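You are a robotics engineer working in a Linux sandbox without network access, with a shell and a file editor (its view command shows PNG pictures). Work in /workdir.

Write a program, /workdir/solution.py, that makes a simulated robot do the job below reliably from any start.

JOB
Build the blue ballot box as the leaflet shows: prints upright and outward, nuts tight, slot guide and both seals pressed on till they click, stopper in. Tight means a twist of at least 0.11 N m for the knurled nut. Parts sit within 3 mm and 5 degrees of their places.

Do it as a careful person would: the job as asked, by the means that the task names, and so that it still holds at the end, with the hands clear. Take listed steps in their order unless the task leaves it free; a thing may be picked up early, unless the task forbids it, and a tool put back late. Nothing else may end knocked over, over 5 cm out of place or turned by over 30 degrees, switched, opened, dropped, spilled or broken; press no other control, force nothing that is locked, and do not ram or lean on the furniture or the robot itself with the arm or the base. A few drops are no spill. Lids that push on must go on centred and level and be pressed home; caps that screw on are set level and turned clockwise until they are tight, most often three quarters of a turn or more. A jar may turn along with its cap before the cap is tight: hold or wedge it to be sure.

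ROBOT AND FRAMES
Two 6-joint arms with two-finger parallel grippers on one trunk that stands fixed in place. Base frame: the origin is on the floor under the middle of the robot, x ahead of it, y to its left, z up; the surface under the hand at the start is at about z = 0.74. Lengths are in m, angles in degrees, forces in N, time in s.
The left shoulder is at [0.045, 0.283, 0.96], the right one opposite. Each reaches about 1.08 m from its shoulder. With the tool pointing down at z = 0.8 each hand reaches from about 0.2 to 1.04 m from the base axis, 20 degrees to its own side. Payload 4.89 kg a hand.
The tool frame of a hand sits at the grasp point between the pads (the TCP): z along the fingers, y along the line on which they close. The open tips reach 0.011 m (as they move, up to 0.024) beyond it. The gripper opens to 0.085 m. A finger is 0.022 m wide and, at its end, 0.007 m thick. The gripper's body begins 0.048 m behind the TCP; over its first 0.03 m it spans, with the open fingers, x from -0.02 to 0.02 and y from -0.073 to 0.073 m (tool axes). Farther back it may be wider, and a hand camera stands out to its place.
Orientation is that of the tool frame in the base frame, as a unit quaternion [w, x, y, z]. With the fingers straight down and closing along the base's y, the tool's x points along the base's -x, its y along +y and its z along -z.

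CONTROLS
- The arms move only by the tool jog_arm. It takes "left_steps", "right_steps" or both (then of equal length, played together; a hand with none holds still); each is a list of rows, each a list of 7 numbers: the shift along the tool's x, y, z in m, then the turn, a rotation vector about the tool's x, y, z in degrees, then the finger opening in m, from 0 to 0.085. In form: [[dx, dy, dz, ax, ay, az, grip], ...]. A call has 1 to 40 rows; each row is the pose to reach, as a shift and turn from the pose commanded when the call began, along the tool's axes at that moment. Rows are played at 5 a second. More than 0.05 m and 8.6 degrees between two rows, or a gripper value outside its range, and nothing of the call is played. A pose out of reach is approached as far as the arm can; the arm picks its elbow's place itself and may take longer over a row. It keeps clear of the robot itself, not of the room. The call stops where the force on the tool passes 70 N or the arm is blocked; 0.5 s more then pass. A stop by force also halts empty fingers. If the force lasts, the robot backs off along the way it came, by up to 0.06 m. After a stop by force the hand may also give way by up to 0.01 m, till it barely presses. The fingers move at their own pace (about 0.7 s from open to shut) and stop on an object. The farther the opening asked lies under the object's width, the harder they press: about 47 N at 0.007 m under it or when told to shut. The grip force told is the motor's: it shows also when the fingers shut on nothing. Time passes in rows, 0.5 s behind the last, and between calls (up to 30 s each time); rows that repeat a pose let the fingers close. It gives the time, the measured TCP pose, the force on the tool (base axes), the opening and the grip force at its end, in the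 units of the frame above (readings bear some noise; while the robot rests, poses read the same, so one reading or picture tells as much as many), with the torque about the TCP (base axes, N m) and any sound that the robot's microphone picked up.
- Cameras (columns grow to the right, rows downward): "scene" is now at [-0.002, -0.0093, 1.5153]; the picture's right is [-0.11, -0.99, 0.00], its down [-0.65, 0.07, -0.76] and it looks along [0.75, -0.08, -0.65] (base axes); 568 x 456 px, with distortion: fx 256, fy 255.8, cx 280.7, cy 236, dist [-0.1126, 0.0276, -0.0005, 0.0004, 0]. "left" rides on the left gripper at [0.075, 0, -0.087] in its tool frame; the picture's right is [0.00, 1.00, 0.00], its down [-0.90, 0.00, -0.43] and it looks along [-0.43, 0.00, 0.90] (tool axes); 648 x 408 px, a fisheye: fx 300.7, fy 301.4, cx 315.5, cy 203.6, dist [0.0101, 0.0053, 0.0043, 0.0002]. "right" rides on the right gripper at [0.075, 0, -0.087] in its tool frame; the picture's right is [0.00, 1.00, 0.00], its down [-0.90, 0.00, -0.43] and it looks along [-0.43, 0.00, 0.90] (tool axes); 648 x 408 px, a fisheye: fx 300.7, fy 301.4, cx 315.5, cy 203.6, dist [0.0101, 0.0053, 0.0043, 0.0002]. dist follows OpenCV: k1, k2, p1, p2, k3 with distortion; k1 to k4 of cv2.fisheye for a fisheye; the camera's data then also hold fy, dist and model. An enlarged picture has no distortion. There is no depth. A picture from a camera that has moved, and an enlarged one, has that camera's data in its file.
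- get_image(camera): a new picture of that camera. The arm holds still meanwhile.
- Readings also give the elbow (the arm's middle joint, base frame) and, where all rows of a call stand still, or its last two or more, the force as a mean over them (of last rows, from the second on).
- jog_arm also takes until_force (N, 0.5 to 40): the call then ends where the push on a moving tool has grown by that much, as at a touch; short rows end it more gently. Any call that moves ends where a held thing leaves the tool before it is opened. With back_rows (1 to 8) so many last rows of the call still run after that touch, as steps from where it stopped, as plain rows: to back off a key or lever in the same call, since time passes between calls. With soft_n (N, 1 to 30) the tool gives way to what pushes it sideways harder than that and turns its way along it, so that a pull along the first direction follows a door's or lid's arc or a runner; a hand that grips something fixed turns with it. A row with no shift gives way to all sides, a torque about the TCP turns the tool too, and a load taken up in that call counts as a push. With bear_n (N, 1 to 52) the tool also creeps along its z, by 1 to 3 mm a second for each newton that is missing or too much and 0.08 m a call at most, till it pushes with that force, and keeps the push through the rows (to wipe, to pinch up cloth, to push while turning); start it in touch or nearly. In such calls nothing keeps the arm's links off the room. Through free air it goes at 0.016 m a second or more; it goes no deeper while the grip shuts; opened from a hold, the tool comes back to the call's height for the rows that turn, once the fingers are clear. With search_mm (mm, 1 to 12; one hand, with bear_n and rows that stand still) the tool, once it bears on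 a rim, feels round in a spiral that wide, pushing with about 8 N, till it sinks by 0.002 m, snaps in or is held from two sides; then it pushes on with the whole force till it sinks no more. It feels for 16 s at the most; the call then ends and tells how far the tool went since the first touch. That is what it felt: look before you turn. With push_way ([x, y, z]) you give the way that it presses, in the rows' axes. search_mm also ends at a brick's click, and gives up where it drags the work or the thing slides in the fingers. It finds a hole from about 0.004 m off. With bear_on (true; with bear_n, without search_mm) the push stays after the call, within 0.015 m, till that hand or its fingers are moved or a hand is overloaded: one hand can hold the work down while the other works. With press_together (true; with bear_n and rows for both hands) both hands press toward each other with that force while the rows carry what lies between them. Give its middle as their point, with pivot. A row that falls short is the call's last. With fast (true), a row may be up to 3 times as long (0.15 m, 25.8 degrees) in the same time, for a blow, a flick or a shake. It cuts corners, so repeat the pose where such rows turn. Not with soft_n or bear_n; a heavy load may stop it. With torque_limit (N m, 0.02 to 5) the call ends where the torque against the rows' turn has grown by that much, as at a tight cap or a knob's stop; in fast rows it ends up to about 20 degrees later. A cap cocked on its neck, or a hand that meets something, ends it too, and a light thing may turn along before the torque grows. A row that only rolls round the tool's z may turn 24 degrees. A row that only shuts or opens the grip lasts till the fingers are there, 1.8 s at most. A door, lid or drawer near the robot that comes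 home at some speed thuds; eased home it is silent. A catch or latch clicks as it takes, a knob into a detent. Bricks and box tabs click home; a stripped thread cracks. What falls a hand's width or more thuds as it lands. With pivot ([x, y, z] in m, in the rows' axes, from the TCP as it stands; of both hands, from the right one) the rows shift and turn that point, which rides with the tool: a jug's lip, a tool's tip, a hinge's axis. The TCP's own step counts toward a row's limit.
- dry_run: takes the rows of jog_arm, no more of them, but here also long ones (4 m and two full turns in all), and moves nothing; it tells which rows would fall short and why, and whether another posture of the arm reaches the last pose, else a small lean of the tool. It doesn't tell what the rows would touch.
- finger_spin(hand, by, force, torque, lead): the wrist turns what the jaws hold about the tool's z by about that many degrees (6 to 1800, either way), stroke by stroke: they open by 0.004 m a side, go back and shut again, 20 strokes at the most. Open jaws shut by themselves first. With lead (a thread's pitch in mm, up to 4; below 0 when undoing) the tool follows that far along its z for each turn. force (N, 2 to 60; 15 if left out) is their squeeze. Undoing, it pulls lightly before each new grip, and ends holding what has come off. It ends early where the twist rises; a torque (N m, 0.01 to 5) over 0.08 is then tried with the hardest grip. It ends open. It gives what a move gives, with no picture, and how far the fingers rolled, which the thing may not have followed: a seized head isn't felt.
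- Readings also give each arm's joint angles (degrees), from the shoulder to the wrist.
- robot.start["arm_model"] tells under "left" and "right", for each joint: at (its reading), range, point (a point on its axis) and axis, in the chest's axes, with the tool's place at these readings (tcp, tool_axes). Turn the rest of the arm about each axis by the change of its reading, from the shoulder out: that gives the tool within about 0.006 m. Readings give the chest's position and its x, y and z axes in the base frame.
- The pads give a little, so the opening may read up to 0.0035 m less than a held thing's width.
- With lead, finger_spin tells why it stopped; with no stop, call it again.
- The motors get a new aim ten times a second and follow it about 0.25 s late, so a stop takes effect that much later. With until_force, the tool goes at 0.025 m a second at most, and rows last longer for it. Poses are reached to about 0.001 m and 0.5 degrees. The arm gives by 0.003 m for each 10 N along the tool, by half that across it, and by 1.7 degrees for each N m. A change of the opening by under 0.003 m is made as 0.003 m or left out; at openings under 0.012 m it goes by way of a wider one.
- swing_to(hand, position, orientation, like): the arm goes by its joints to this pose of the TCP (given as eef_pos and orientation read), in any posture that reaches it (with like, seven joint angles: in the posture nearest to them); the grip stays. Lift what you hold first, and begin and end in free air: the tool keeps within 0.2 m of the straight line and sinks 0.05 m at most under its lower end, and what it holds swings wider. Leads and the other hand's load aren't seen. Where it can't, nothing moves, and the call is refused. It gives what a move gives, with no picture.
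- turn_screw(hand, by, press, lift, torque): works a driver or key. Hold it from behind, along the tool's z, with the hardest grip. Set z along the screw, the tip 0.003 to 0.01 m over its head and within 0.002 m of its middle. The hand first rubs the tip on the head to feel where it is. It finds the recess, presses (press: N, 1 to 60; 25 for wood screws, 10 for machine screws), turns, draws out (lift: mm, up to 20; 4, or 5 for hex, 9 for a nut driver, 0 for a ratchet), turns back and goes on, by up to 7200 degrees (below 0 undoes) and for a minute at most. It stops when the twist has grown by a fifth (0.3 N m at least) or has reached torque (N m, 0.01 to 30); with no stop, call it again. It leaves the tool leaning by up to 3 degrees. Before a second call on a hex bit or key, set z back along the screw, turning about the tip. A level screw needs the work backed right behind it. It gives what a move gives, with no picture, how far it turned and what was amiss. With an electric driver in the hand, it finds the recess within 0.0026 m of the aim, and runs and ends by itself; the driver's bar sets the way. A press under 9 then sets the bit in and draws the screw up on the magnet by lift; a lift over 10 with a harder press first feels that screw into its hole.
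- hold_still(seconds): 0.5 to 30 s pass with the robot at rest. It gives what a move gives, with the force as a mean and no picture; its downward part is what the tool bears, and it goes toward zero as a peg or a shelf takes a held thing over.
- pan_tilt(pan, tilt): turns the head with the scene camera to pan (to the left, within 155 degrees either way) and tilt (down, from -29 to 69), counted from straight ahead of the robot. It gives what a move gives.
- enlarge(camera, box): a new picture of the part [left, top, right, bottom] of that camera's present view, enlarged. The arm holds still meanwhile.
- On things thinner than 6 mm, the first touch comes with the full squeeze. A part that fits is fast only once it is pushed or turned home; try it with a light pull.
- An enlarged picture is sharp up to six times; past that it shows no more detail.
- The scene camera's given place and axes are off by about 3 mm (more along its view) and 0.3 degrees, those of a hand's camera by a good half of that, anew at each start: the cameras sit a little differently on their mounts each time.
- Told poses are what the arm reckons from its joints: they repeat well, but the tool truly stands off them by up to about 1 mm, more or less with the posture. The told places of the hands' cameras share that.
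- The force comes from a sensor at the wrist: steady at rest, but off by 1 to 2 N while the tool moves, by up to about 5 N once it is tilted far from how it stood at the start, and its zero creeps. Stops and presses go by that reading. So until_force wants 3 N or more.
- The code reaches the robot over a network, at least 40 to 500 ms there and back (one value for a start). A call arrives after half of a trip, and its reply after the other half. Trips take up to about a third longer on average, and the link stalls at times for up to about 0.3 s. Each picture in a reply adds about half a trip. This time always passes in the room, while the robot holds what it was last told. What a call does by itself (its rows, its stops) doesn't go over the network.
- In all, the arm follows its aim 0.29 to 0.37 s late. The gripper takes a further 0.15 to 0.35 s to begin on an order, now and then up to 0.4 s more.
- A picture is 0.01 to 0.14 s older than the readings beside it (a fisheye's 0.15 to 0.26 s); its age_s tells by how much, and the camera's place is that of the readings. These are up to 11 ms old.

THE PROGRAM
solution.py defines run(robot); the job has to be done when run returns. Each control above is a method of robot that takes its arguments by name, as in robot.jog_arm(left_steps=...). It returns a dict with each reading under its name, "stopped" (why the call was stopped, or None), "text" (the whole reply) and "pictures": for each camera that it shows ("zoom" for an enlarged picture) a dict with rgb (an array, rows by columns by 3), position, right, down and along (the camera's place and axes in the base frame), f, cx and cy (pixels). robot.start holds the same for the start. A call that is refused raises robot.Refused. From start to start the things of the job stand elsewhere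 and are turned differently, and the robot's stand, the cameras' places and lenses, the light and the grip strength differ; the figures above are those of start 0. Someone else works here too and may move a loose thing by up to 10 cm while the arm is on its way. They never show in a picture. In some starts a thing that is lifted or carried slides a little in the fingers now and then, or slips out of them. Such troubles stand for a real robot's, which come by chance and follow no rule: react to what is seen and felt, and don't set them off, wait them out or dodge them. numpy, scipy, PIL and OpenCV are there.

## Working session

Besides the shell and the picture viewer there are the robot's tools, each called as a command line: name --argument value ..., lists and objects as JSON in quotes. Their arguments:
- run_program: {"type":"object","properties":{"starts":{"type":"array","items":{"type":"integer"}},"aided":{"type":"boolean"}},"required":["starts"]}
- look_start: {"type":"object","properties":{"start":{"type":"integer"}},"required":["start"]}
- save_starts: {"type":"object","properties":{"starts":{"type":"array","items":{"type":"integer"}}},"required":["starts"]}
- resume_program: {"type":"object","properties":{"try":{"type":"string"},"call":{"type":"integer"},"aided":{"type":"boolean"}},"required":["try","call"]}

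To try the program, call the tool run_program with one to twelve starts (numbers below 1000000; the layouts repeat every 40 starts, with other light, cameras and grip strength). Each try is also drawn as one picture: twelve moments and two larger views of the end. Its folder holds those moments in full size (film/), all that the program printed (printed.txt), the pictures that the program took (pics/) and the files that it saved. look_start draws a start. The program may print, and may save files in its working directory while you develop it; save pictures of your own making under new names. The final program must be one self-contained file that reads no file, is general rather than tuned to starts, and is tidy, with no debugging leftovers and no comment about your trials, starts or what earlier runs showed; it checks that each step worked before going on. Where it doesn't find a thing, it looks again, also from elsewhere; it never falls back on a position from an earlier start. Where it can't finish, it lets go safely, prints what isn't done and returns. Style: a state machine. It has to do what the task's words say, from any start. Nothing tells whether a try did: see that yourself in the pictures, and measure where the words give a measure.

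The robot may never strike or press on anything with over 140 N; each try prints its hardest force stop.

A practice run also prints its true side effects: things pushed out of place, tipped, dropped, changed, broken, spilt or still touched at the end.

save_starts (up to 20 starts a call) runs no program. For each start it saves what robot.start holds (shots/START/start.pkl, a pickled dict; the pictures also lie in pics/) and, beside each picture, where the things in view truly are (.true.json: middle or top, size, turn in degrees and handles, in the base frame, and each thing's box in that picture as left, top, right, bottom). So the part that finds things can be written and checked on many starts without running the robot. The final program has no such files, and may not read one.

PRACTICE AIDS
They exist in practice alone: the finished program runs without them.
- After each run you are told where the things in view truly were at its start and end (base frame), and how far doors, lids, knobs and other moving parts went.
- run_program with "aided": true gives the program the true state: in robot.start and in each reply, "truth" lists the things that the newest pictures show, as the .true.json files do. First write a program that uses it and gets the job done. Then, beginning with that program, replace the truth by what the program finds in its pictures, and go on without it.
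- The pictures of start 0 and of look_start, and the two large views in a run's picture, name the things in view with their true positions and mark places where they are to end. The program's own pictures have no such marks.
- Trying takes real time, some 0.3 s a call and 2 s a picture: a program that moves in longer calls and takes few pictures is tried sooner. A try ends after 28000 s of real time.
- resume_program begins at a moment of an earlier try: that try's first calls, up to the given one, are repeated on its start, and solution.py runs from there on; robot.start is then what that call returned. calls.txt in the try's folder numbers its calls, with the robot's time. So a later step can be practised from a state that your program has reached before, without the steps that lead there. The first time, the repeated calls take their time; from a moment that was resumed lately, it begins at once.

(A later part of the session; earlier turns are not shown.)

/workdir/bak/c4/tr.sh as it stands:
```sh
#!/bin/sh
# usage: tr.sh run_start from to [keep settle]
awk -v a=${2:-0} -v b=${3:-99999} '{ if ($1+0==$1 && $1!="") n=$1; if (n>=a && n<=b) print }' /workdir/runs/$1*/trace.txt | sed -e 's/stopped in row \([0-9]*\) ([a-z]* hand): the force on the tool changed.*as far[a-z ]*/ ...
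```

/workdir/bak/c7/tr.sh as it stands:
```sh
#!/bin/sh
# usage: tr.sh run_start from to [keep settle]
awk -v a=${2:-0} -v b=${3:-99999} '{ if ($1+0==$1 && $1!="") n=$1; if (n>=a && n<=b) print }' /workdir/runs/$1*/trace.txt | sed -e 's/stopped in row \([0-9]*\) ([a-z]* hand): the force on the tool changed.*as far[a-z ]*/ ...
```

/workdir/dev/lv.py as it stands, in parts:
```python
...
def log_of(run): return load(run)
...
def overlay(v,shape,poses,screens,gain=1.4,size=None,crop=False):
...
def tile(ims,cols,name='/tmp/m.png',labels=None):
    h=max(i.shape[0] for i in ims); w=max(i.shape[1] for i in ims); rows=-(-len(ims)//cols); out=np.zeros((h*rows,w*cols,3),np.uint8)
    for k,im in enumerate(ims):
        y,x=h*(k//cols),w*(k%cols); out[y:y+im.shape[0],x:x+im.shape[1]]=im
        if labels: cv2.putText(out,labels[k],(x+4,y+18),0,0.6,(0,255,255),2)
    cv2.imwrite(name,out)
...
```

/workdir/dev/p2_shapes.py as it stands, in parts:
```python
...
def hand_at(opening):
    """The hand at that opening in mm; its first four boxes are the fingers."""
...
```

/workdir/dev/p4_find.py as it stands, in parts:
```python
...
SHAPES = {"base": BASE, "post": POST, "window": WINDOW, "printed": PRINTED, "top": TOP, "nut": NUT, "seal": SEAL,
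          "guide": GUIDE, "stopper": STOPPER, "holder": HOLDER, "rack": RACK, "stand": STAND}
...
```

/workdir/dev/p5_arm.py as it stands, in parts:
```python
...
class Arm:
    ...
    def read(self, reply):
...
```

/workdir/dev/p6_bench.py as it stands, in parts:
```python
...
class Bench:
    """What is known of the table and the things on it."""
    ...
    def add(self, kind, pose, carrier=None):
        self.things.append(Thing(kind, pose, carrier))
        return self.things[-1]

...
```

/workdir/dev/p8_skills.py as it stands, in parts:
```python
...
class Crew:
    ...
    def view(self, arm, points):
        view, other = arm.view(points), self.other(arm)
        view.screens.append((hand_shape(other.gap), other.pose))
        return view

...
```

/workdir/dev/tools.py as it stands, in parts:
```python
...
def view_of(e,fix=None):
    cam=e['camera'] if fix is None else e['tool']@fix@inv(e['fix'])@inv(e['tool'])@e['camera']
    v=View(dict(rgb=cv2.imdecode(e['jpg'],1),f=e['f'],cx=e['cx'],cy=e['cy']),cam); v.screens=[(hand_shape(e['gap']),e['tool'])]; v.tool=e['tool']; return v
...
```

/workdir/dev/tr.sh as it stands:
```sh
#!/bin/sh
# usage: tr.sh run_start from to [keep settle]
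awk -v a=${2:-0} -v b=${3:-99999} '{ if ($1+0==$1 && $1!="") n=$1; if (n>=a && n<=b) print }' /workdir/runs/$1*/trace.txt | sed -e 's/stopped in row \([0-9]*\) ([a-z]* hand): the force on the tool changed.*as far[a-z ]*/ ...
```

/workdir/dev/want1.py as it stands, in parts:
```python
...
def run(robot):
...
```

run_program --starts '[76,118,100,101,102,103,104,105]'

```text
start 76: the program ran to its end; ended at 1563 s after 584 calls; force stops 0; side effects: none; picture: runs/026_start76/film.png
truly, at the start (base frame, m): ballot box base middle [0.781, -0.109, 0.816], turned -90.0 degrees; corner post middle [0.74, 0.27, 0.805], turned -86.0 degrees; corner post middle [0.744, 0.214, 0.805], turned -86.0 degrees; corner post middle [0.749, 0.159, 0.805], turned -86.0 degrees; corner post middle [0.753, 0.103, 0.805], turned -86.0 degrees; window panel middle [0.836, 0.136, 0.803], turned -87.0 degrees; window panel middle [0.872, 0.138, 0.803], turned -87.0 degrees; printed panel middle [0.908, 0.14, 0.803], turned -87.0 degrees; printed panel middle [0.944, 0.141, 0.803], turned -87.0 degrees; ballot box top plate middle [0.887, -0.356, 0.76], turned -87.0 degrees; slot stopper middle [0.702, -0.619, 0.749], turned 97.0 degrees; slot guide middle [0.731, -0.386, 0.749], turned -94.0 degrees; knurled nut middle [0.649, -0.573, 0.747], turned 95.0 degrees; red seal middle [0.852, -0.541, 0.748], turned -75.0 degrees; knurled nut middle [0.909, -0.174, 0.747], turned 165.0 degrees; red seal middle [0.664, -0.507, 0.748], turned -19.0 degrees
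truly, at the end (base frame, m): ballot box base middle [0.781, -0.109, 0.816], turned -90.0 degrees; corner post middle [0.845, -0.019, 0.805], turned 1.0 degrees; corner post middle [0.717, -0.2, 0.805], turned -89.0 degrees; corner post middle [0.846, -0.199, 0.805], turned -88.0 degrees; corner post middle [0.715, -0.02, 0.805], turned -90.0 degrees; window panel middle [0.78, -0.019, 0.805], turned -180.0 degrees; window panel middle [0.781, -0.199, 0.805], turned -180.0 degrees; printed panel middle [0.846, -0.109, 0.805], turned 90.0 degrees; printed panel middle [0.716, -0.11, 0.805], turned -90.0 degrees; ballot box top plate middle [0.78, -0.109, 0.88], turned 90.0 degrees; slot stopper middle [0.811, -0.109, 0.88], turned -90.0 degrees; slot guide middle [0.812, -0.109, 0.867], turned 90.0 degrees; knurled nut middle [0.715, -0.02, 0.871], turned 65.0 degrees; red seal middle [0.846, -0.199, 0.89], turned -30.0 degrees; knurled nut middle [0.845, -0.019, 0.871], turned -164.0 degrees; red seal middle [0.715, -0.02, 0.89], turned 14.0 degrees
NUTS: the nut has left the fingers
SEALS: the seal has left the fingers
STOPPER: the fingers missed the stopper
STOPPER: the right hand was held up on its way
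The ballot box is built.
 584 1562.6 end wall 2598 cpu 255

start 118: the program ran to its end; ended at 694 s after 214 calls; force stops 0; side effects: none; picture: runs/026_start118/film.png
truly, at the start (base frame, m): ballot box base middle [0.833, -0.167, 0.816], turned 176.0 degrees; corner post middle [0.641, 0.177, 0.805], turned -83.0 degrees; corner post middle [0.648, 0.122, 0.805], turned -83.0 degrees; corner post middle [0.654, 0.066, 0.805], turned -83.0 degrees; corner post middle [0.661, 0.011, 0.805], turned -83.0 degrees; window panel middle [0.791, 0.087, 0.803], turned -63.0 degrees; window panel middle [0.823, 0.103, 0.803], turned -63.0 degrees; printed panel middle [0.855, 0.119, 0.803], turned -63.0 degrees; printed panel middle [0.887, 0.136, 0.803], turned -63.0 degrees; ballot box top plate middle [0.9, -0.449, 0.76], turned -86.0 degrees; slot stopper middle [0.716, -0.674, 0.749], turned -49.0 degrees; slot guide middle [0.744, -0.442, 0.749], turned -107.0 degrees; knurled nut middle [0.692, -0.333, 0.747], turned -53.0 degrees; red seal middle [0.662, -0.603, 0.748], turned 29.0 degrees; knurled nut middle [0.663, -0.18, 0.747], turned -60.0 degrees; red seal middle [0.64, -0.337, 0.748], turned 31.0 degrees
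truly, at the end (base frame, m): ballot box base middle [0.788, -0.167, 0.816], turned 166.0 degrees; corner post middle [0.641, 0.178, 0.805], turned -83.0 degrees; corner post middle [0.647, 0.123, 0.805], turned -93.0 degrees; corner post middle [0.891, -0.126, 0.805], turned -103.0 degrees; corner post middle [0.685, -0.208, 0.805], turned -104.0 degrees; window panel middle [0.791, 0.087, 0.803], turned -63.0 degrees; window panel middle [0.823, 0.103, 0.803], turned -63.0 degrees; printed panel middle [0.855, 0.119, 0.803], turned -63.0 degrees; printed panel middle [0.887, 0.136, 0.803], turned -63.0 degrees; ballot box top plate middle [0.9, -0.449, 0.76], turned -86.0 degrees; slot stopper middle [0.716, -0.674, 0.749], turned -49.0 degrees; slot guide middle [0.744, -0.442, 0.749], turned -107.0 degrees; knurled nut middle [0.692, -0.333, 0.747], turned -53.0 degrees; red seal middle [0.662, -0.603, 0.748], turned 29.0 degrees; knurled nut middle [0.647, -0.12, 0.747], turned -52.0 degrees; red seal middle [0.64, -0.337, 0.748], turned 31.0 degrees
POSTS: the post has left the fingers
POSTS: no hand can get at the post
POSTS: no hand can get at the post
POSTS: no hand can get at the post
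POSTS: no hand can get at the post
POSTS: no hand can get at the post
POSTS: no hand can get at the post
POSTS: no hand can get at the post
Not done: 2 x post, 2 x window, 2 x printed, 1 x top, 4 x nut, 2 x seal, 1 x guide, 1 x stopper
 214  693.4 end wall 937 cpu 241

start 100: the program ran to its end; ended at 2132 s after 750 calls; force stops 0; side effects: none; picture: runs/026_start100/film.png
truly, at the start (base frame, m): ballot box base middle [0.805, -0.098, 0.816], turned 175.0 degrees; corner post middle [0.718, 0.232, 0.805], turned -93.0 degrees; corner post middle [0.715, 0.176, 0.805], turned -93.0 degrees; corner post middle [0.712, 0.12, 0.805], turned -93.0 degrees; corner post middle [0.709, 0.064, 0.805], turned -93.0 degrees; window panel middle [0.841, 0.112, 0.803], turned -90.0 degrees; window panel middle [0.877, 0.112, 0.803], turned -90.0 degrees; printed panel middle [0.913, 0.112, 0.803], turned -90.0 degrees; printed panel middle [0.949, 0.112, 0.803], turned -90.0 degrees; ballot box top plate middle [0.893, -0.364, 0.76], turned -78.0 degrees; slot stopper middle [0.812, -0.566, 0.754], turned -117.0 degrees; slot guide middle [0.638, -0.219, 0.749], turned 78.0 degrees; knurled nut middle [0.719, -0.287, 0.747], turned -168.0 degrees; red seal middle [0.632, -0.492, 0.748], turned -148.0 degrees; knurled nut middle [0.737, -0.36, 0.747], turned -81.0 degrees; red seal middle [0.629, -0.318, 0.748], turned -168.0 degrees
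truly, at the end (base frame, m): ballot box base middle [0.757, -0.095, 0.816], turned 167.0 degrees; corner post middle [0.684, -0.012, 0.805], turned -103.0 degrees; corner post middle [0.83, -0.178, 0.805], turned -103.0 degrees; corner post middle [0.859, -0.052, 0.805], turned -103.0 degrees; corner post middle [0.654, -0.138, 0.805], turned 168.0 degrees; window panel middle [0.668, -0.074, 0.805], turned -103.0 degrees; window panel middle [0.845, -0.115, 0.805], turned -103.0 degrees; printed panel middle [0.771, -0.031, 0.805], turned 167.0 degrees; printed panel middle [0.742, -0.158, 0.805], turned -13.0 degrees; ballot box top plate middle [0.757, -0.095, 0.88], turned -13.0 degrees; slot stopper middle [0.812, -0.566, 0.754], turned -117.0 degrees; slot guide middle [0.638, -0.219, 0.749], turned 78.0 degrees; knurled nut middle [0.859, -0.052, 0.871], turned -164.0 degrees; red seal middle [0.632, -0.492, 0.748], turned -148.0 degrees; knurled nut middle [0.656, 0.006, 0.749], turned -76.0 degrees; red seal middle [0.629, -0.318, 0.748], turned -168.0 degrees
MAKE_ROOM: the base didn't slide all the way
MAKE_ROOM: the base has been moved
MAKE_ROOM: the base has been moved
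POSTS: the post doesn't find its opening
NUTS: the nut has left the fingers
RECOVER: no nut is to be seen
Not done: 1 x nut, 2 x seal, 1 x guide, 1 x stopper
 750 2132.3 end wall 3278 cpu 716

start 101: the program ran to its end; ended at 2114 s after 772 calls; force stops 0; side effects: none; picture: runs/026_start101/film.png
truly, at the start (base frame, m): ballot box base middle [0.832, -0.146, 0.816], turned -79.0 degrees; corner post middle [0.737, 0.263, 0.805], turned -98.0 degrees; corner post middle [0.729, 0.207, 0.805], turned -98.0 degrees; corner post middle [0.721, 0.152, 0.805], turned -98.0 degrees; corner post middle [0.714, 0.096, 0.805], turned -98.0 degrees; window panel middle [0.825, 0.153, 0.803], turned -83.0 degrees; window panel middle [0.861, 0.157, 0.803], turned -83.0 degrees; printed panel middle [0.897, 0.161, 0.803], turned -83.0 degrees; printed panel middle [0.932, 0.165, 0.803], turned -83.0 degrees; ballot box top plate middle [0.878, -0.41, 0.76], turned -102.0 degrees; slot stopper middle [0.608, -0.472, 0.754], turned 93.0 degrees; slot guide middle [0.962, -0.213, 0.749], turned 90.0 degrees; knurled nut middle [0.65, -0.404, 0.747], turned -130.0 degrees; red seal middle [0.7, -0.28, 0.748], turned -100.0 degrees; knurled nut middle [0.757, 0.022, 0.747], turned 146.0 degrees; red seal middle [0.623, -0.617, 0.748], turned 67.0 degrees
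truly, at the end (base frame, m): ballot box base middle [0.807, -0.145, 0.816], turned -79.0 degrees; corner post middle [0.853, -0.045, 0.805], turned -80.0 degrees; corner post middle [0.761, -0.246, 0.805], turned -168.0 degrees; corner post middle [0.889, -0.221, 0.805], turned -79.0 degrees; corner post middle [0.726, -0.07, 0.805], turned -79.0 degrees; window panel middle [0.79, -0.057, 0.805], turned -169.0 degrees; window panel middle [0.825, -0.233, 0.805], turned -169.0 degrees; printed panel middle [0.871, -0.133, 0.805], turned 102.0 degrees; printed panel middle [0.743, -0.158, 0.805], turned -79.0 degrees; ballot box top plate middle [0.808, -0.146, 0.88], turned 101.0 degrees; slot stopper middle [0.84, -0.138, 0.88], turned 101.0 degrees; slot guide middle [0.839, -0.139, 0.867], turned -79.0 degrees; knurled nut middle [0.725, -0.07, 0.871], turned -132.0 degrees; red seal middle [0.888, -0.221, 0.89], turned -140.0 degrees; knurled nut middle [0.853, -0.044, 0.871], turned -171.0 degrees; red seal middle [0.725, -0.07, 0.89], turned 124.0 degrees
MAKE_ROOM: the base didn't slide all the way
MAKE_ROOM: the base has been moved
POSTS: the post has left the fingers
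NUTS: the nut has left the fingers
NUTS: no hand can get at the nut
SEALS: the seal has left the fingers
SEALS: no hand can get at the seal
SEALS: no hand can get at the seal
SEALS: no hand can get at the seal
STOPPER: the stopper has left the fingers
STOPPER: no hand can get at the stopper
STOPPER: no hand can get at the stopper
The ballot box is built.
 772 2113.5 end wall 3233 cpu 425

start 102: the program ran to its end; ended at 307 s after 115 calls; force stops 0; side effects: none; picture: runs/026_start102/film.png
truly, at the start (base frame, m): ballot box base middle [0.783, -0.104, 0.816], turned -97.0 degrees; corner post middle [0.651, 0.241, 0.805], turned -82.0 degrees; corner post middle [0.659, 0.186, 0.805], turned -82.0 degrees; corner post middle [0.666, 0.13, 0.805], turned -82.0 degrees; corner post middle [0.674, 0.075, 0.805], turned -82.0 degrees; window panel middle [0.797, 0.121, 0.803], turned -85.0 degrees; window panel middle [0.833, 0.124, 0.803], turned -85.0 degrees; printed panel middle [0.868, 0.127, 0.803], turned -85.0 degrees; printed panel middle [0.904, 0.13, 0.803], turned -85.0 degrees; ballot box top plate middle [0.915, -0.411, 0.76], turned -96.0 degrees; slot stopper middle [0.768, -0.614, 0.754], turned 145.0 degrees; slot guide middle [0.78, -0.311, 0.749], turned -99.0 degrees; knurled nut middle [0.732, -0.382, 0.747], turned 5.0 degrees; red seal middle [0.648, -0.165, 0.748], turned 23.0 degrees; knurled nut middle [0.683, -0.569, 0.747], turned 91.0 degrees; red seal middle [0.731, -0.689, 0.748], turned -60.0 degrees
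truly, at the end (base frame, m): ballot box base middle [0.774, -0.104, 0.816], turned -97.0 degrees; corner post middle [0.651, 0.241, 0.805], turned -82.0 degrees; corner post middle [0.829, -0.721, 0.751], turned -35.0 degrees; corner post middle [0.828, -0.202, 0.805], turned -97.0 degrees; corner post middle [0.72, -0.008, 0.805], turned -97.0 degrees; window panel middle [0.797, 0.121, 0.803], turned -85.0 degrees; window panel middle [0.833, 0.124, 0.803], turned -85.0 degrees; printed panel middle [0.869, 0.127, 0.803], turned -85.0 degrees; printed panel middle [0.905, 0.131, 0.803], turned -85.0 degrees; ballot box top plate middle [0.915, -0.411, 0.76], turned -96.0 degrees; slot stopper middle [0.768, -0.614, 0.754], turned 145.0 degrees; slot guide middle [0.78, -0.311, 0.749], turned -99.0 degrees; knurled nut middle [0.732, -0.382, 0.747], turned 5.0 degrees; red seal middle [0.648, -0.165, 0.748], turned 23.0 degrees; knurled nut middle [0.683, -0.569, 0.747], turned 91.0 degrees; red seal middle [0.731, -0.689, 0.748], turned -60.0 degrees
POSTS: the post has left the fingers
POSTS: the right hand was held up on its way
POSTS: the right hand was held up on its way
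POSTS: the right hand was held up on its way
POSTS: the right hand was held up on its way
POSTS: the right hand was held up on its way
POSTS: the right hand was held up on its way
POSTS: the right hand was held up on its way
Not done: 2 x post, 2 x window, 2 x printed, 1 x top, 4 x nut, 2 x seal, 1 x guide, 1 x stopper
 115  306.4 end wall 523 cpu 96

start 103: the program ran to its end; ended at 863 s after 284 calls; force stops 0; side effects: none; picture: runs/026_start103/film.png
truly, at the start (base frame, m): ballot box base middle [0.779, -0.126, 0.816], turned 85.0 degrees; corner post middle [0.671, 0.223, 0.805], turned -71.0 degrees; corner post middle [0.689, 0.17, 0.805], turned -71.0 degrees; corner post middle [0.707, 0.117, 0.805], turned -71.0 degrees; corner post middle [0.725, 0.064, 0.805], turned -71.0 degrees; window panel middle [0.817, 0.088, 0.803], turned -86.0 degrees; window panel middle [0.852, 0.091, 0.803], turned -86.0 degrees; printed panel middle [0.888, 0.094, 0.803], turned -86.0 degrees; printed panel middle [0.924, 0.096, 0.803], turned -86.0 degrees; ballot box top plate middle [0.961, -0.514, 0.76], turned -152.0 degrees; slot stopper middle [0.63, -0.415, 0.754], turned 97.0 degrees; slot guide middle [0.731, -0.32, 0.749], turned -103.0 degrees; knurled nut middle [0.634, -0.259, 0.747], turned 76.0 degrees; red seal middle [0.731, -0.597, 0.748], turned 155.0 degrees; knurled nut middle [0.816, -0.305, 0.747], turned 147.0 degrees; red seal middle [0.793, -0.362, 0.748], turned -151.0 degrees
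truly, at the end (base frame, m): ballot box base middle [0.779, -0.126, 0.816], turned 85.0 degrees; corner post middle [0.707, -0.211, 0.805], turned -95.0 degrees; corner post middle [0.836, -0.222, 0.805], turned -94.0 degrees; corner post middle [0.722, -0.032, 0.805], turned -95.0 degrees; corner post middle [0.708, -0.72, 0.751], turned -133.0 degrees; window panel middle [0.817, 0.088, 0.803], turned -86.0 degrees; window panel middle [0.852, 0.091, 0.803], turned -86.0 degrees; printed panel middle [0.888, 0.094, 0.803], turned -86.0 degrees; printed panel middle [0.924, 0.096, 0.803], turned -86.0 degrees; ballot box top plate middle [0.961, -0.514, 0.76], turned -152.0 degrees; slot stopper middle [0.63, -0.415, 0.754], turned 97.0 degrees; slot guide middle [0.731, -0.32, 0.749], turned -103.0 degrees; knurled nut middle [0.634, -0.259, 0.747], turned 76.0 degrees; red seal middle [0.731, -0.597, 0.748], turned 155.0 degrees; knurled nut middle [0.816, -0.305, 0.747], turned 147.0 degrees; red seal middle [0.793, -0.362, 0.748], turned -151.0 degrees
POSTS: the post has left the fingers
POSTS: the right hand was held up on its way
POSTS: no hand can get at the post
POSTS: no hand can get at the post
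POSTS: no hand can get at the post
POSTS: no hand can get at the post
POSTS: no hand can get at the post
POSTS: no hand can get at the post
POSTS: no hand can get at the post
POSTS: no hand can get at the post
Not done: 1 x post, 2 x window, 2 x printed, 1 x top, 4 x nut, 2 x seal, 1 x guide, 1 x stopper
 284  862.9 end wall 1163 cpu 327

start 104: the program ran to its end; ended at 886 s after 296 calls; force stops 0; side effects: none; picture: runs/026_start104/film.png
truly, at the start (base frame, m): ballot box base middle [0.856, -0.128, 0.816], turned 88.0 degrees; corner post middle [0.678, 0.062, 0.805], turned -77.0 degrees; corner post middle [0.691, 0.008, 0.805], turned -77.0 degrees; corner post middle [0.704, -0.047, 0.805], turned -77.0 degrees; corner post middle [0.717, -0.101, 0.805], turned -77.0 degrees; window panel middle [0.834, 0.119, 0.803], turned -84.0 degrees; window panel middle [0.87, 0.123, 0.803], turned -84.0 degrees; printed panel middle [0.906, 0.126, 0.803], turned -84.0 degrees; printed panel middle [0.942, 0.13, 0.803], turned -84.0 degrees; ballot box top plate middle [0.868, -0.454, 0.76], turned -90.0 degrees; slot stopper middle [0.669, -0.574, 0.754], turned -27.0 degrees; slot guide middle [0.852, -0.624, 0.749], turned -5.0 degrees; knurled nut middle [0.702, -0.236, 0.747], turned -45.0 degrees; red seal middle [0.647, -0.402, 0.748], turned -11.0 degrees; knurled nut middle [0.656, -0.197, 0.747], turned 56.0 degrees; red seal middle [0.729, -0.318, 0.748], turned -17.0 degrees
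truly, at the end (base frame, m): ballot box base middle [0.815, -0.21, 0.816], turned 80.0 degrees; corner post middle [0.736, -0.288, 0.805], turned -100.0 degrees; corner post middle [0.865, -0.309, 0.805], turned -100.0 degrees; corner post middle [0.894, -0.132, 0.805], turned -99.0 degrees; corner post middle [0.766, -0.111, 0.805], turned -99.0 degrees; window panel middle [0.771, 0.128, 0.759], turned 4.0 degrees; window panel middle [0.83, -0.121, 0.805], turned 170.0 degrees; printed panel middle [0.906, 0.126, 0.803], turned -84.0 degrees; printed panel middle [0.942, 0.13, 0.803], turned -84.0 degrees; ballot box top plate middle [0.868, -0.454, 0.76], turned -90.0 degrees; slot stopper middle [0.669, -0.574, 0.754], turned -27.0 degrees; slot guide middle [0.852, -0.624, 0.749], turned -5.0 degrees; knurled nut middle [0.702, -0.236, 0.747], turned -45.0 degrees; red seal middle [0.647, -0.402, 0.748], turned -11.0 degrees; knurled nut middle [0.656, -0.197, 0.747], turned 56.0 degrees; red seal middle [0.725, -0.399, 0.748], turned -18.0 degrees
MAKE_ROOM: the base has been moved
POSTS: the post has left the fingers
PANELS: the window has left the fingers
PANELS: the left hand can't get at the window panel
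PANELS: the left hand can't get at the window panel
PANELS: the left hand can't get at the window panel
PANELS: the left hand can't get at the window panel
PANELS: the left hand can't get at the window panel
PANELS: the left hand can't get at the window panel
PANELS: the left hand can't get at the window panel
PANELS: the left hand can't get at the window panel
Not done: 1 x window, 2 x printed, 1 x top, 4 x nut, 2 x seal, 1 x guide, 1 x stopper
 296  885.8 end wall 1283 cpu 330

start 105: the program ran to its end; ended at 410 s after 143 calls; force stops 0; side effects: none; picture: runs/026_start105/film.png
truly, at the start (base frame, m): ballot box base middle [0.788, -0.223, 0.816], turned -97.0 degrees; corner post middle [0.731, 0.139, 0.805], turned -100.0 degrees; corner post middle [0.721, 0.084, 0.805], turned -100.0 degrees; corner post middle [0.711, 0.029, 0.805], turned -100.0 degrees; corner post middle [0.701, -0.026, 0.805], turned -100.0 degrees; window panel middle [0.857, 0.019, 0.803], turned -62.0 degrees; window panel middle [0.888, 0.036, 0.803], turned -62.0 degrees; printed panel middle [0.92, 0.053, 0.803], turned -62.0 degrees; printed panel middle [0.952, 0.071, 0.803], turned -62.0 degrees; ballot box top plate middle [0.965, -0.591, 0.76], turned -16.0 degrees; slot stopper middle [0.829, -0.738, 0.754], turned 12.0 degrees; slot guide middle [0.97, -0.295, 0.749], turned 62.0 degrees; knurled nut middle [0.79, -0.376, 0.747], turned 86.0 degrees; red seal middle [0.731, -0.436, 0.748], turned 163.0 degrees; knurled nut middle [0.71, -0.597, 0.747], turned -171.0 degrees; red seal middle [0.728, -0.507, 0.748], turned -135.0 degrees
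truly, at the end (base frame, m): ballot box base middle [0.788, -0.223, 0.816], turned -97.0 degrees; corner post middle [0.731, 0.139, 0.805], turned -100.0 degrees; corner post middle [0.721, 0.083, 0.805], turned -100.0 degrees; corner post middle [0.711, 0.028, 0.805], turned -100.0 degrees; corner post middle [0.701, -0.027, 0.805], turned -98.0 degrees; window panel middle [0.857, 0.019, 0.803], turned -62.0 degrees; window panel middle [0.888, 0.036, 0.803], turned -62.0 degrees; printed panel middle [0.92, 0.053, 0.803], turned -62.0 degrees; printed panel middle [0.952, 0.071, 0.803], turned -62.0 degrees; ballot box top plate middle [0.965, -0.591, 0.76], turned -16.0 degrees; slot stopper middle [0.829, -0.738, 0.754], turned 12.0 degrees; slot guide middle [0.97, -0.295, 0.749], turned 62.0 degrees; knurled nut middle [0.79, -0.376, 0.747], turned 86.0 degrees; red seal middle [0.731, -0.436, 0.748], turned 163.0 degrees; knurled nut middle [0.71, -0.597, 0.747], turned -171.0 degrees; red seal middle [0.728, -0.507, 0.748], turned -135.0 degrees
POSTS: the post has left the fingers
POSTS: no hand can get at the post
POSTS: no hand can get at the post
POSTS: no hand can get at the post
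POSTS: no hand can get at the post
POSTS: no hand can get at the post
POSTS: no hand can get at the post
POSTS: no hand can get at the post
Not done: 4 x post, 2 x window, 2 x printed, 1 x top, 4 x nut, 2 x seal, 1 x guide, 1 x stopper
 143  410.2 end wall 668 cpu 199
```

```bash
cd /workdir && for r in 118 105; do echo "=== $r"; grep -n "DROPPED" runs/026_start$r/trace.txt | head -2; n=$(grep -m1 DROPPED runs/026_start$r/trace.txt | awk '{print $1}'); dev/tr.sh 026_start$r $((n-3)) $((n+26)) | cut -c1-170 | head -26; done
```

```text
=== 118
68:  84  228.9 DROPPED post row 4 of 21 0.6675 0.0885 0.9143 yaw 5.01 lean 0.26
 82 223.8 take -> gap 0.0220
 84 228.9 ! right heard: thud [0.4 0.3 -1.1] z 1.0234 gap 0.0341
 84 228.9 DROPPED post row 4 of 21 0.6675 0.0885 0.9143 yaw 5.01 lean 0.26
 85 230.7 TROUBLE the post has left the fingers | check_load < _dropping_travel < go < align < fit < fit_next < step
 85 230.7 == RECOVER wall 430 cpu 75
 87 234.7 find_again post
 87 234.7 hunt post [0.6674 0.0884]
 92 246.2 fallen post ['v25'] hints 1 2.10 0.7019 -0.0053 0.7540 yaw 3.29 lean 90.57 cpu 5.5
 92 246.2 inspect post 0.7019 -0.0053 0.7540 yaw 3.29 lean 90.57
 98 264.7 fallen post ['v26', 'v27', 'v28'] hints 1 0.82 0.6908 0.1013 0.7516 yaw 44.48 lean 90.04 cpu 4.5
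 98 264.7 inspect -> 0.6908 0.1013 0.7516 yaw 44.48 lean 90.04
 98 264.7 hunt -> 0.6908 0.1013 0.7516 yaw 44.48 lean 90.04
 98 264.7 == POSTS wall 466 cpu 86
 99 273.9 put_aside post 0.6908 0.1013 0.7516 yaw 44.48 lean 90.04
 99 273.9 TROUBLE no hand can get at the post | put_aside < fetch < fit < fit_next < step
 99 273.9 == RECOVER wall 474 cpu 88
 99 273.9 find_again post
 99 273.9 hunt post [0.6908 0.1013]
 101 279.8 fallen post ['v29'] hints 1 1.77 0.6982 0.0265 0.7529 yaw 16.01 lean 88.50 cpu 5.8
 101 279.8 inspect post 0.6982 0.0265 0.7529 yaw 16.01 lean 88.50
 107 298.4 fallen post ['v30', 'v31', 'v32'] hints 1 0.92 0.6891 0.1162 0.7516 yaw -164.51 lean 90.01 cpu 4.5
 107 298.4 inspect -> 0.6891 0.1162 0.7516 yaw -164.51 lean 90.01
 107 298.4 hunt -> 0.6891 0.1162 0.7516 yaw -164.51 lean 90.01
 107 298.4 == POSTS wall 507 cpu 98
 108 307.4 put_aside post 0.6891 0.1162 0.7516 yaw -164.51 lean 90.01
 108 307.4 TROUBLE no hand can get at the post | put_aside < fetch < fit < fit_next < step
=== 105
35:  30   72.3 DROPPED post row 3 of 13 0.7010 -0.0265 0.9155 yaw -10.17 lean 0.10
 28 67.9 take -> gap 0.0220
 30 72.3 ! right heard: thud [0.5 0.2 -0.5] z 1.0247 gap 0.0341
 30 72.3 DROPPED post row 3 of 13 0.7010 -0.0265 0.9155 yaw -10.17 lean 0.10
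 31 74.2 TROUBLE the post has left the fingers | check_load < _dropping_travel < go < align < fit < fit_next < step
 31 74.2 == RECOVER wall 236 cpu 44
 33 77.5 find_again post
 33 77.5 hunt post [0.701 -0.0266]
 35 79.0 fallen post ['v13'] hints 1 0.54 0.7431 -0.0165 0.7510 yaw 5.77 lean 86.39 cpu 6.8
 35 79.0 inspect post 0.7431 -0.0165 0.7510 yaw 5.77 lean 86.39
 43 105.7 fallen post ['v14', 'v15', 'v16'] hints 2 0.55 0.7011 -0.0267 0.7506 yaw -7.88 lean 0.07 cpu 5.7
 43 105.7 inspect -> None
 43 105.7 fallen post ['v13'] hints 1 0.24 0.7003 -0.0274 0.7511 yaw -7.99 lean 0.07 cpu 5.9
 46 125.8 fallen post ['v17'] hints 1 0.42 0.7016 -0.0271 0.7510 yaw -7.13 lean 0.31 cpu 6.2
 46 125.8 inspect post 0.7016 -0.0271 0.7510 yaw -7.13 lean 0.31
 53 145.0 fallen post ['v18', 'v19', 'v20'] hints 2 0.57 0.7002 -0.0263 0.7503 yaw -6.61 lean 0.51 cpu 5.8
 53 145.0 inspect -> None
 53 145.0 fallen post ['v17'] hints 1 0.24 0.8570 -0.1108 0.7635 yaw -6.45 lean 98.78 cpu 5.0
 56 161.8 fallen post ['v21'] hints 1 0.68 0.8616 -0.2864 0.7543 yaw -15.99 lean 93.72 cpu 5.5
 56 161.8 inspect post 0.8616 -0.2864 0.7543 yaw -15.99 lean 93.72
```

```bash
cd /workdir && for r in 102 103; do echo "=== $r"; n=$(grep -m1 DROPPED runs/026_start$r/trace.txt | awk '{print $1}'); dev/tr.sh 026_start$r $((n-1)) $((n+62)) | cut -c1-170 | head -48; done
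```

```text
=== 102
 70 178.4 ! right heard: thud [0.5 -0.2 -0.6] z 1.0251 gap 0.0341
 70 178.4 DROPPED post row 2 of 20 0.6597 0.1853 0.9162 yaw 7.69 lean 0.19
 71 180.3 TROUBLE the post has left the fingers | check_load < _dropping_travel < go < align < fit < fit_next < step
 71 180.3 == RECOVER wall 385 cpu 69
 73 184.2 find_again post
 73 184.2 hunt post [0.6594 0.1852]
 77 193.6 fallen post ['v23'] hints 1 2.38 0.7966 0.1955 0.7510 yaw -81.57 lean 90.00 cpu 6.1
 77 193.6 inspect post 0.7966 0.1955 0.7510 yaw -81.57 lean 90.00
 84 215.4 fallen post ['v24', 'v25', 'v26'] hints 1 1.76 0.6814 0.1794 0.7615 yaw 9.72 lean 91.09 cpu 4.7
 84 215.4 inspect -> 0.6814 0.1794 0.7615 yaw 9.72 lean 91.09
 84 215.4 hunt -> 0.6814 0.1794 0.7615 yaw 9.72 lean 91.09
 84 215.4 == POSTS wall 421 cpu 80
 85 224.8 put_aside post 0.6814 0.1794 0.7615 yaw 9.72 lean 91.09
 85 224.8 take right post at 0.6814 0.1794 0.7615 yaw 9.72 lean 91.09 tilt 15
 89 232.7 see v27 post [0.83, 0.83] [-0.9 -0.1 0.5] [-0.3 0.1 0.1]
 91 242.7 take -> gap 0.0220
 92 244.9 set_down 0.7977 -0.7649 0.7550 yaw -125.28 lean 90.00
 96 255.1 see v28 other [0.77, 0.78] [1.2 1.2 -0.3] [-0.4 0.5 -0.1]
 98 263.6 ! right row 10 (right hand): touch [-0.3 0.1 1.4] z 0.7694 gap 0.022
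 100 267.8 inspect post 0.7977 -0.7649 0.7550 yaw -125.28 lean 90.00
 107 281.8 fallen post ['v29', 'v30', 'v31'] hints 1 3.03 0.8605 -0.6766 0.7512 yaw 113.64 lean 89.97 cpu 4.8
 107 281.8 inspect -> 0.8605 -0.6766 0.7512 yaw 113.64 lean 89.97
 107 281.8 put_aside post 0.8605 -0.6766 0.7512 yaw 113.64 lean 89.97
 107 281.8 take right post at 0.8605 -0.6766 0.7512 yaw 113.64 lean 89.97 tilt 45
 108 290.9 ! right row 15 (right hand): the arm was blocked (forearm on something outside) [-0.2 -0.1 1.3] z 0.8337 gap 0.036
 108 290.9 TROUBLE the right hand was held up on its way | arrive < travel < _dropping_travel < go < take < lift < put_aside < fetch < fit < fit_next < step
 108 290.9 == RECOVER wall 508 cpu 94
 108 290.9 == POSTS wall 508 cpu 94
 108 290.9 put_aside post 0.8605 -0.6766 0.7512 yaw 113.64 lean 89.97
 108 290.9 take right post at 0.8605 -0.6766 0.7512 yaw 113.64 lean 89.97 tilt 45
 109 293.1 ! right row 2 (right hand): the arm was blocked (forearm on something outside) [0.7 -1.6 1. ] z 0.8311 gap 0.036
 109 293.1 TROUBLE the right hand was held up on its way | arrive < travel < _dropping_travel < go < take < lift < put_aside < fetch < fit < fit_next < step
 109 293.1 == RECOVER wall 510 cpu 94
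 109 293.1 == POSTS wall 510 cpu 94
 109 293.1 put_aside post 0.8605 -0.6766 0.7512 yaw 113.64 lean 89.97
 109 293.1 take right post at 0.8605 -0.6766 0.7512 yaw 113.64 lean 89.97 tilt 45
 110 295.4 ! right row 3 (right hand): the arm was blocked (forearm on something outside) [-0.3 -0.8 0.8] z 0.8284 gap 0.036
 110 295.4 TROUBLE the right hand was held up on its way | arrive < travel < _dropping_travel < go < take < lift < put_aside < fetch < fit < fit_next < step
 110 295.4 == RECOVER wall 512 cpu 94
 110 295.4 == POSTS wall 512 cpu 94
 110 295.4 put_aside post 0.8605 -0.6766 0.7512 yaw 113.64 lean 89.97
 110 295.4 take right post at 0.8605 -0.6766 0.7512 yaw 113.64 lean 89.97 tilt 45
 111 296.9 ! right row 3 (right hand): the arm was blocked (forearm on something outside) [0.1 -0.1 0.5] z 0.8266 gap 0.036
 111 296.9 TROUBLE the right hand was held up on its way | arrive < travel < _dropping_travel < go < take < lift < put_aside < fetch < fit < fit_next < step
 111 296.9 == RECOVER wall 514 cpu 95
 111 296.9 == POSTS wall 514 cpu 95
 111 296.9 put_aside post 0.8605 -0.6766 0.7512 yaw 113.64 lean 89.97
 111 296.9 take right post at 0.8605 -0.6766 0.7512 yaw 113.64 lean 89.97 tilt 45
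=== 103
 30 75.8 ! right heard: thud [-0.1 0.6 0.3] z 1.0237 gap 0.0339
 30 75.8 DROPPED post row 5 of 13 0.7218 0.0003 0.9147 yaw 3.20 lean 0.11
 31 77.5 TROUBLE the post has left the fingers | check_load < _dropping_travel < go < align < fit < fit_next < step
 31 77.5 == RECOVER wall 224 cpu 46
 33 81.2 find_again post
 33 81.2 hunt post [0.722 0.0001]
 36 89.6 fallen post ['v13'] hints 2 1.56 0.7889 0.0148 0.7611 yaw -73.42 lean 90.01 cpu 7.5
 36 89.6 inspect post 0.7889 0.0148 0.7611 yaw -73.42 lean 90.01
 43 114.8 fallen post ['v14', 'v15', 'v16'] hints 1 2.32 0.7845 0.0162 0.7707 yaw -87.87 lean 95.17 cpu 5.4
 43 114.8 inspect -> 0.7845 0.0162 0.7707 yaw -87.87 lean 95.17
 43 114.8 hunt -> 0.7845 0.0162 0.7707 yaw -87.87 lean 95.17
 43 114.8 == POSTS wall 267 cpu 60
 43 114.8 put_aside post 0.7845 0.0162 0.7707 yaw -87.87 lean 95.17
 43 114.8 take right post at 0.7845 0.0162 0.7707 yaw -87.87 lean 95.17 tilt 3
 45 124.5 see v17 post [] [-0.3 0.1 0.5] [-0.5 0.2 0. ]
 47 130.7 take -> gap 0.0221
 48 132.8 set_down 0.7488 -0.7574 0.7550 yaw -42.87 lean 90.00
 52 143.6 see v18 other [0.94] [-0. -0.2 -0.2] [-0.2 -0.2 -0.2]
 56 153.1 inspect post 0.7488 -0.7574 0.7550 yaw -42.87 lean 90.00
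 62 165.8 ! right row 7 (right hand): the arm was blocked (forearm on something outside) [0.4 0.4 -0.1] z 0.8902 gap 0.0851
 62 165.8 TROUBLE the right hand was held up on its way | arrive < travel < _dropping_travel < go < close_looks < inspect < put_aside < fetch < fit < fit_next < step
 62 165.8 == RECOVER wall 313 cpu 64
 62 165.8 == POSTS wall 313 cpu 64
 62 165.8 take right post at 0.7074 0.1163 0.7497 yaw 18.83 lean 0.08 tilt 0
 65 172.5 see v21 post [0.93] [-1.2 -0.1 -0.2] [-0.1 -0. 0.1]
 67 179.8 take -> gap 0.0221
 71 186.6 see v22 base [0.9] [0.6 0.9 -0.2] [-0. 0.1 -0.2]
 72 186.6 see v23 other [0.9] [0.2 -0.6 0.3] [1.1 -0.1 -0.1]
 76 201.8 insert -> [-0.1 -0.2 -0.2] [-0.1 0. -0. ] f [-0.7 -0.4 4.3]
 79 205.7 see v24 post [0.92] [-0.4 -0.6 -0.1] [-0.1 0. 0.1]
 79 205.7 == POSTS wall 363 cpu 70
 79 205.7 take right post at 0.6894 0.1693 0.7496 yaw 18.86 lean 0.06 tilt 0
 81 211.0 see v25 post [0.93] [-1.3 0.2 0.3] [-0.1 0. 0.1]
 83 218.6 take -> gap 0.0221
 86 225.5 see v26 base [0.87] [-0.7 -0.7 -0.4] [-0.2 0.1 0.1]
 87 225.5 see v27 other [0.9] [-0.1 0.2 -0.3] [0.3 0.1 0.1]
 92 242.0 insert -> [-0.7 0.3 -0.3] [0. 0.4 0. ] f [-0.4 0.6 4.5]
```

```bash
cd /workdir && cat > dev/lf.py <<'E'
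# usage: lf.py RUN:view[:k] ... -> /tmp/m.png ; draws the find_fallen results on their views
exec(open('/workdir/dev/lv.py').read())
def fcase(run, i, k=0):
    L = log_of(run); f = L[i]['fallen'][k]; views = []
    for j, scr in zip(f['views'], f['screens']):
        v = view_of(L[j]); v.screens = [(hand_at(g), T) for g, T in scr if g is not None]; views.append(v)
    b = Bench(); b.edge = f['edge']
    for kind, T in f['things']: b.add(kind, T)
    return f, views, b
if __name__ == '__main__' and sys.argv[0].endswith('lf.py'):
    ims, lab = [], []
    for a in sys.argv[1:]:
        run, i, *k = a.split(':'); f, views, b = fcase(run, int(i), int(k[0]) if k else 0)
        for j, v in zip(f['views'], views):
            ims.append(overlay(v, SHAPES[f['kind']], [f['pose']], [], size=400)); lab.append('%s v%d %.2f' % (run[-3:], j, f['weight']))
    tile(ims, min(4, len(ims)), labels=lab)
E
python3 dev/lf.py 026_start118:25 026_start118:26 026_start105:13 026_start105:14 026_start102:23 026_start102:24
```

```text
(no output)
```

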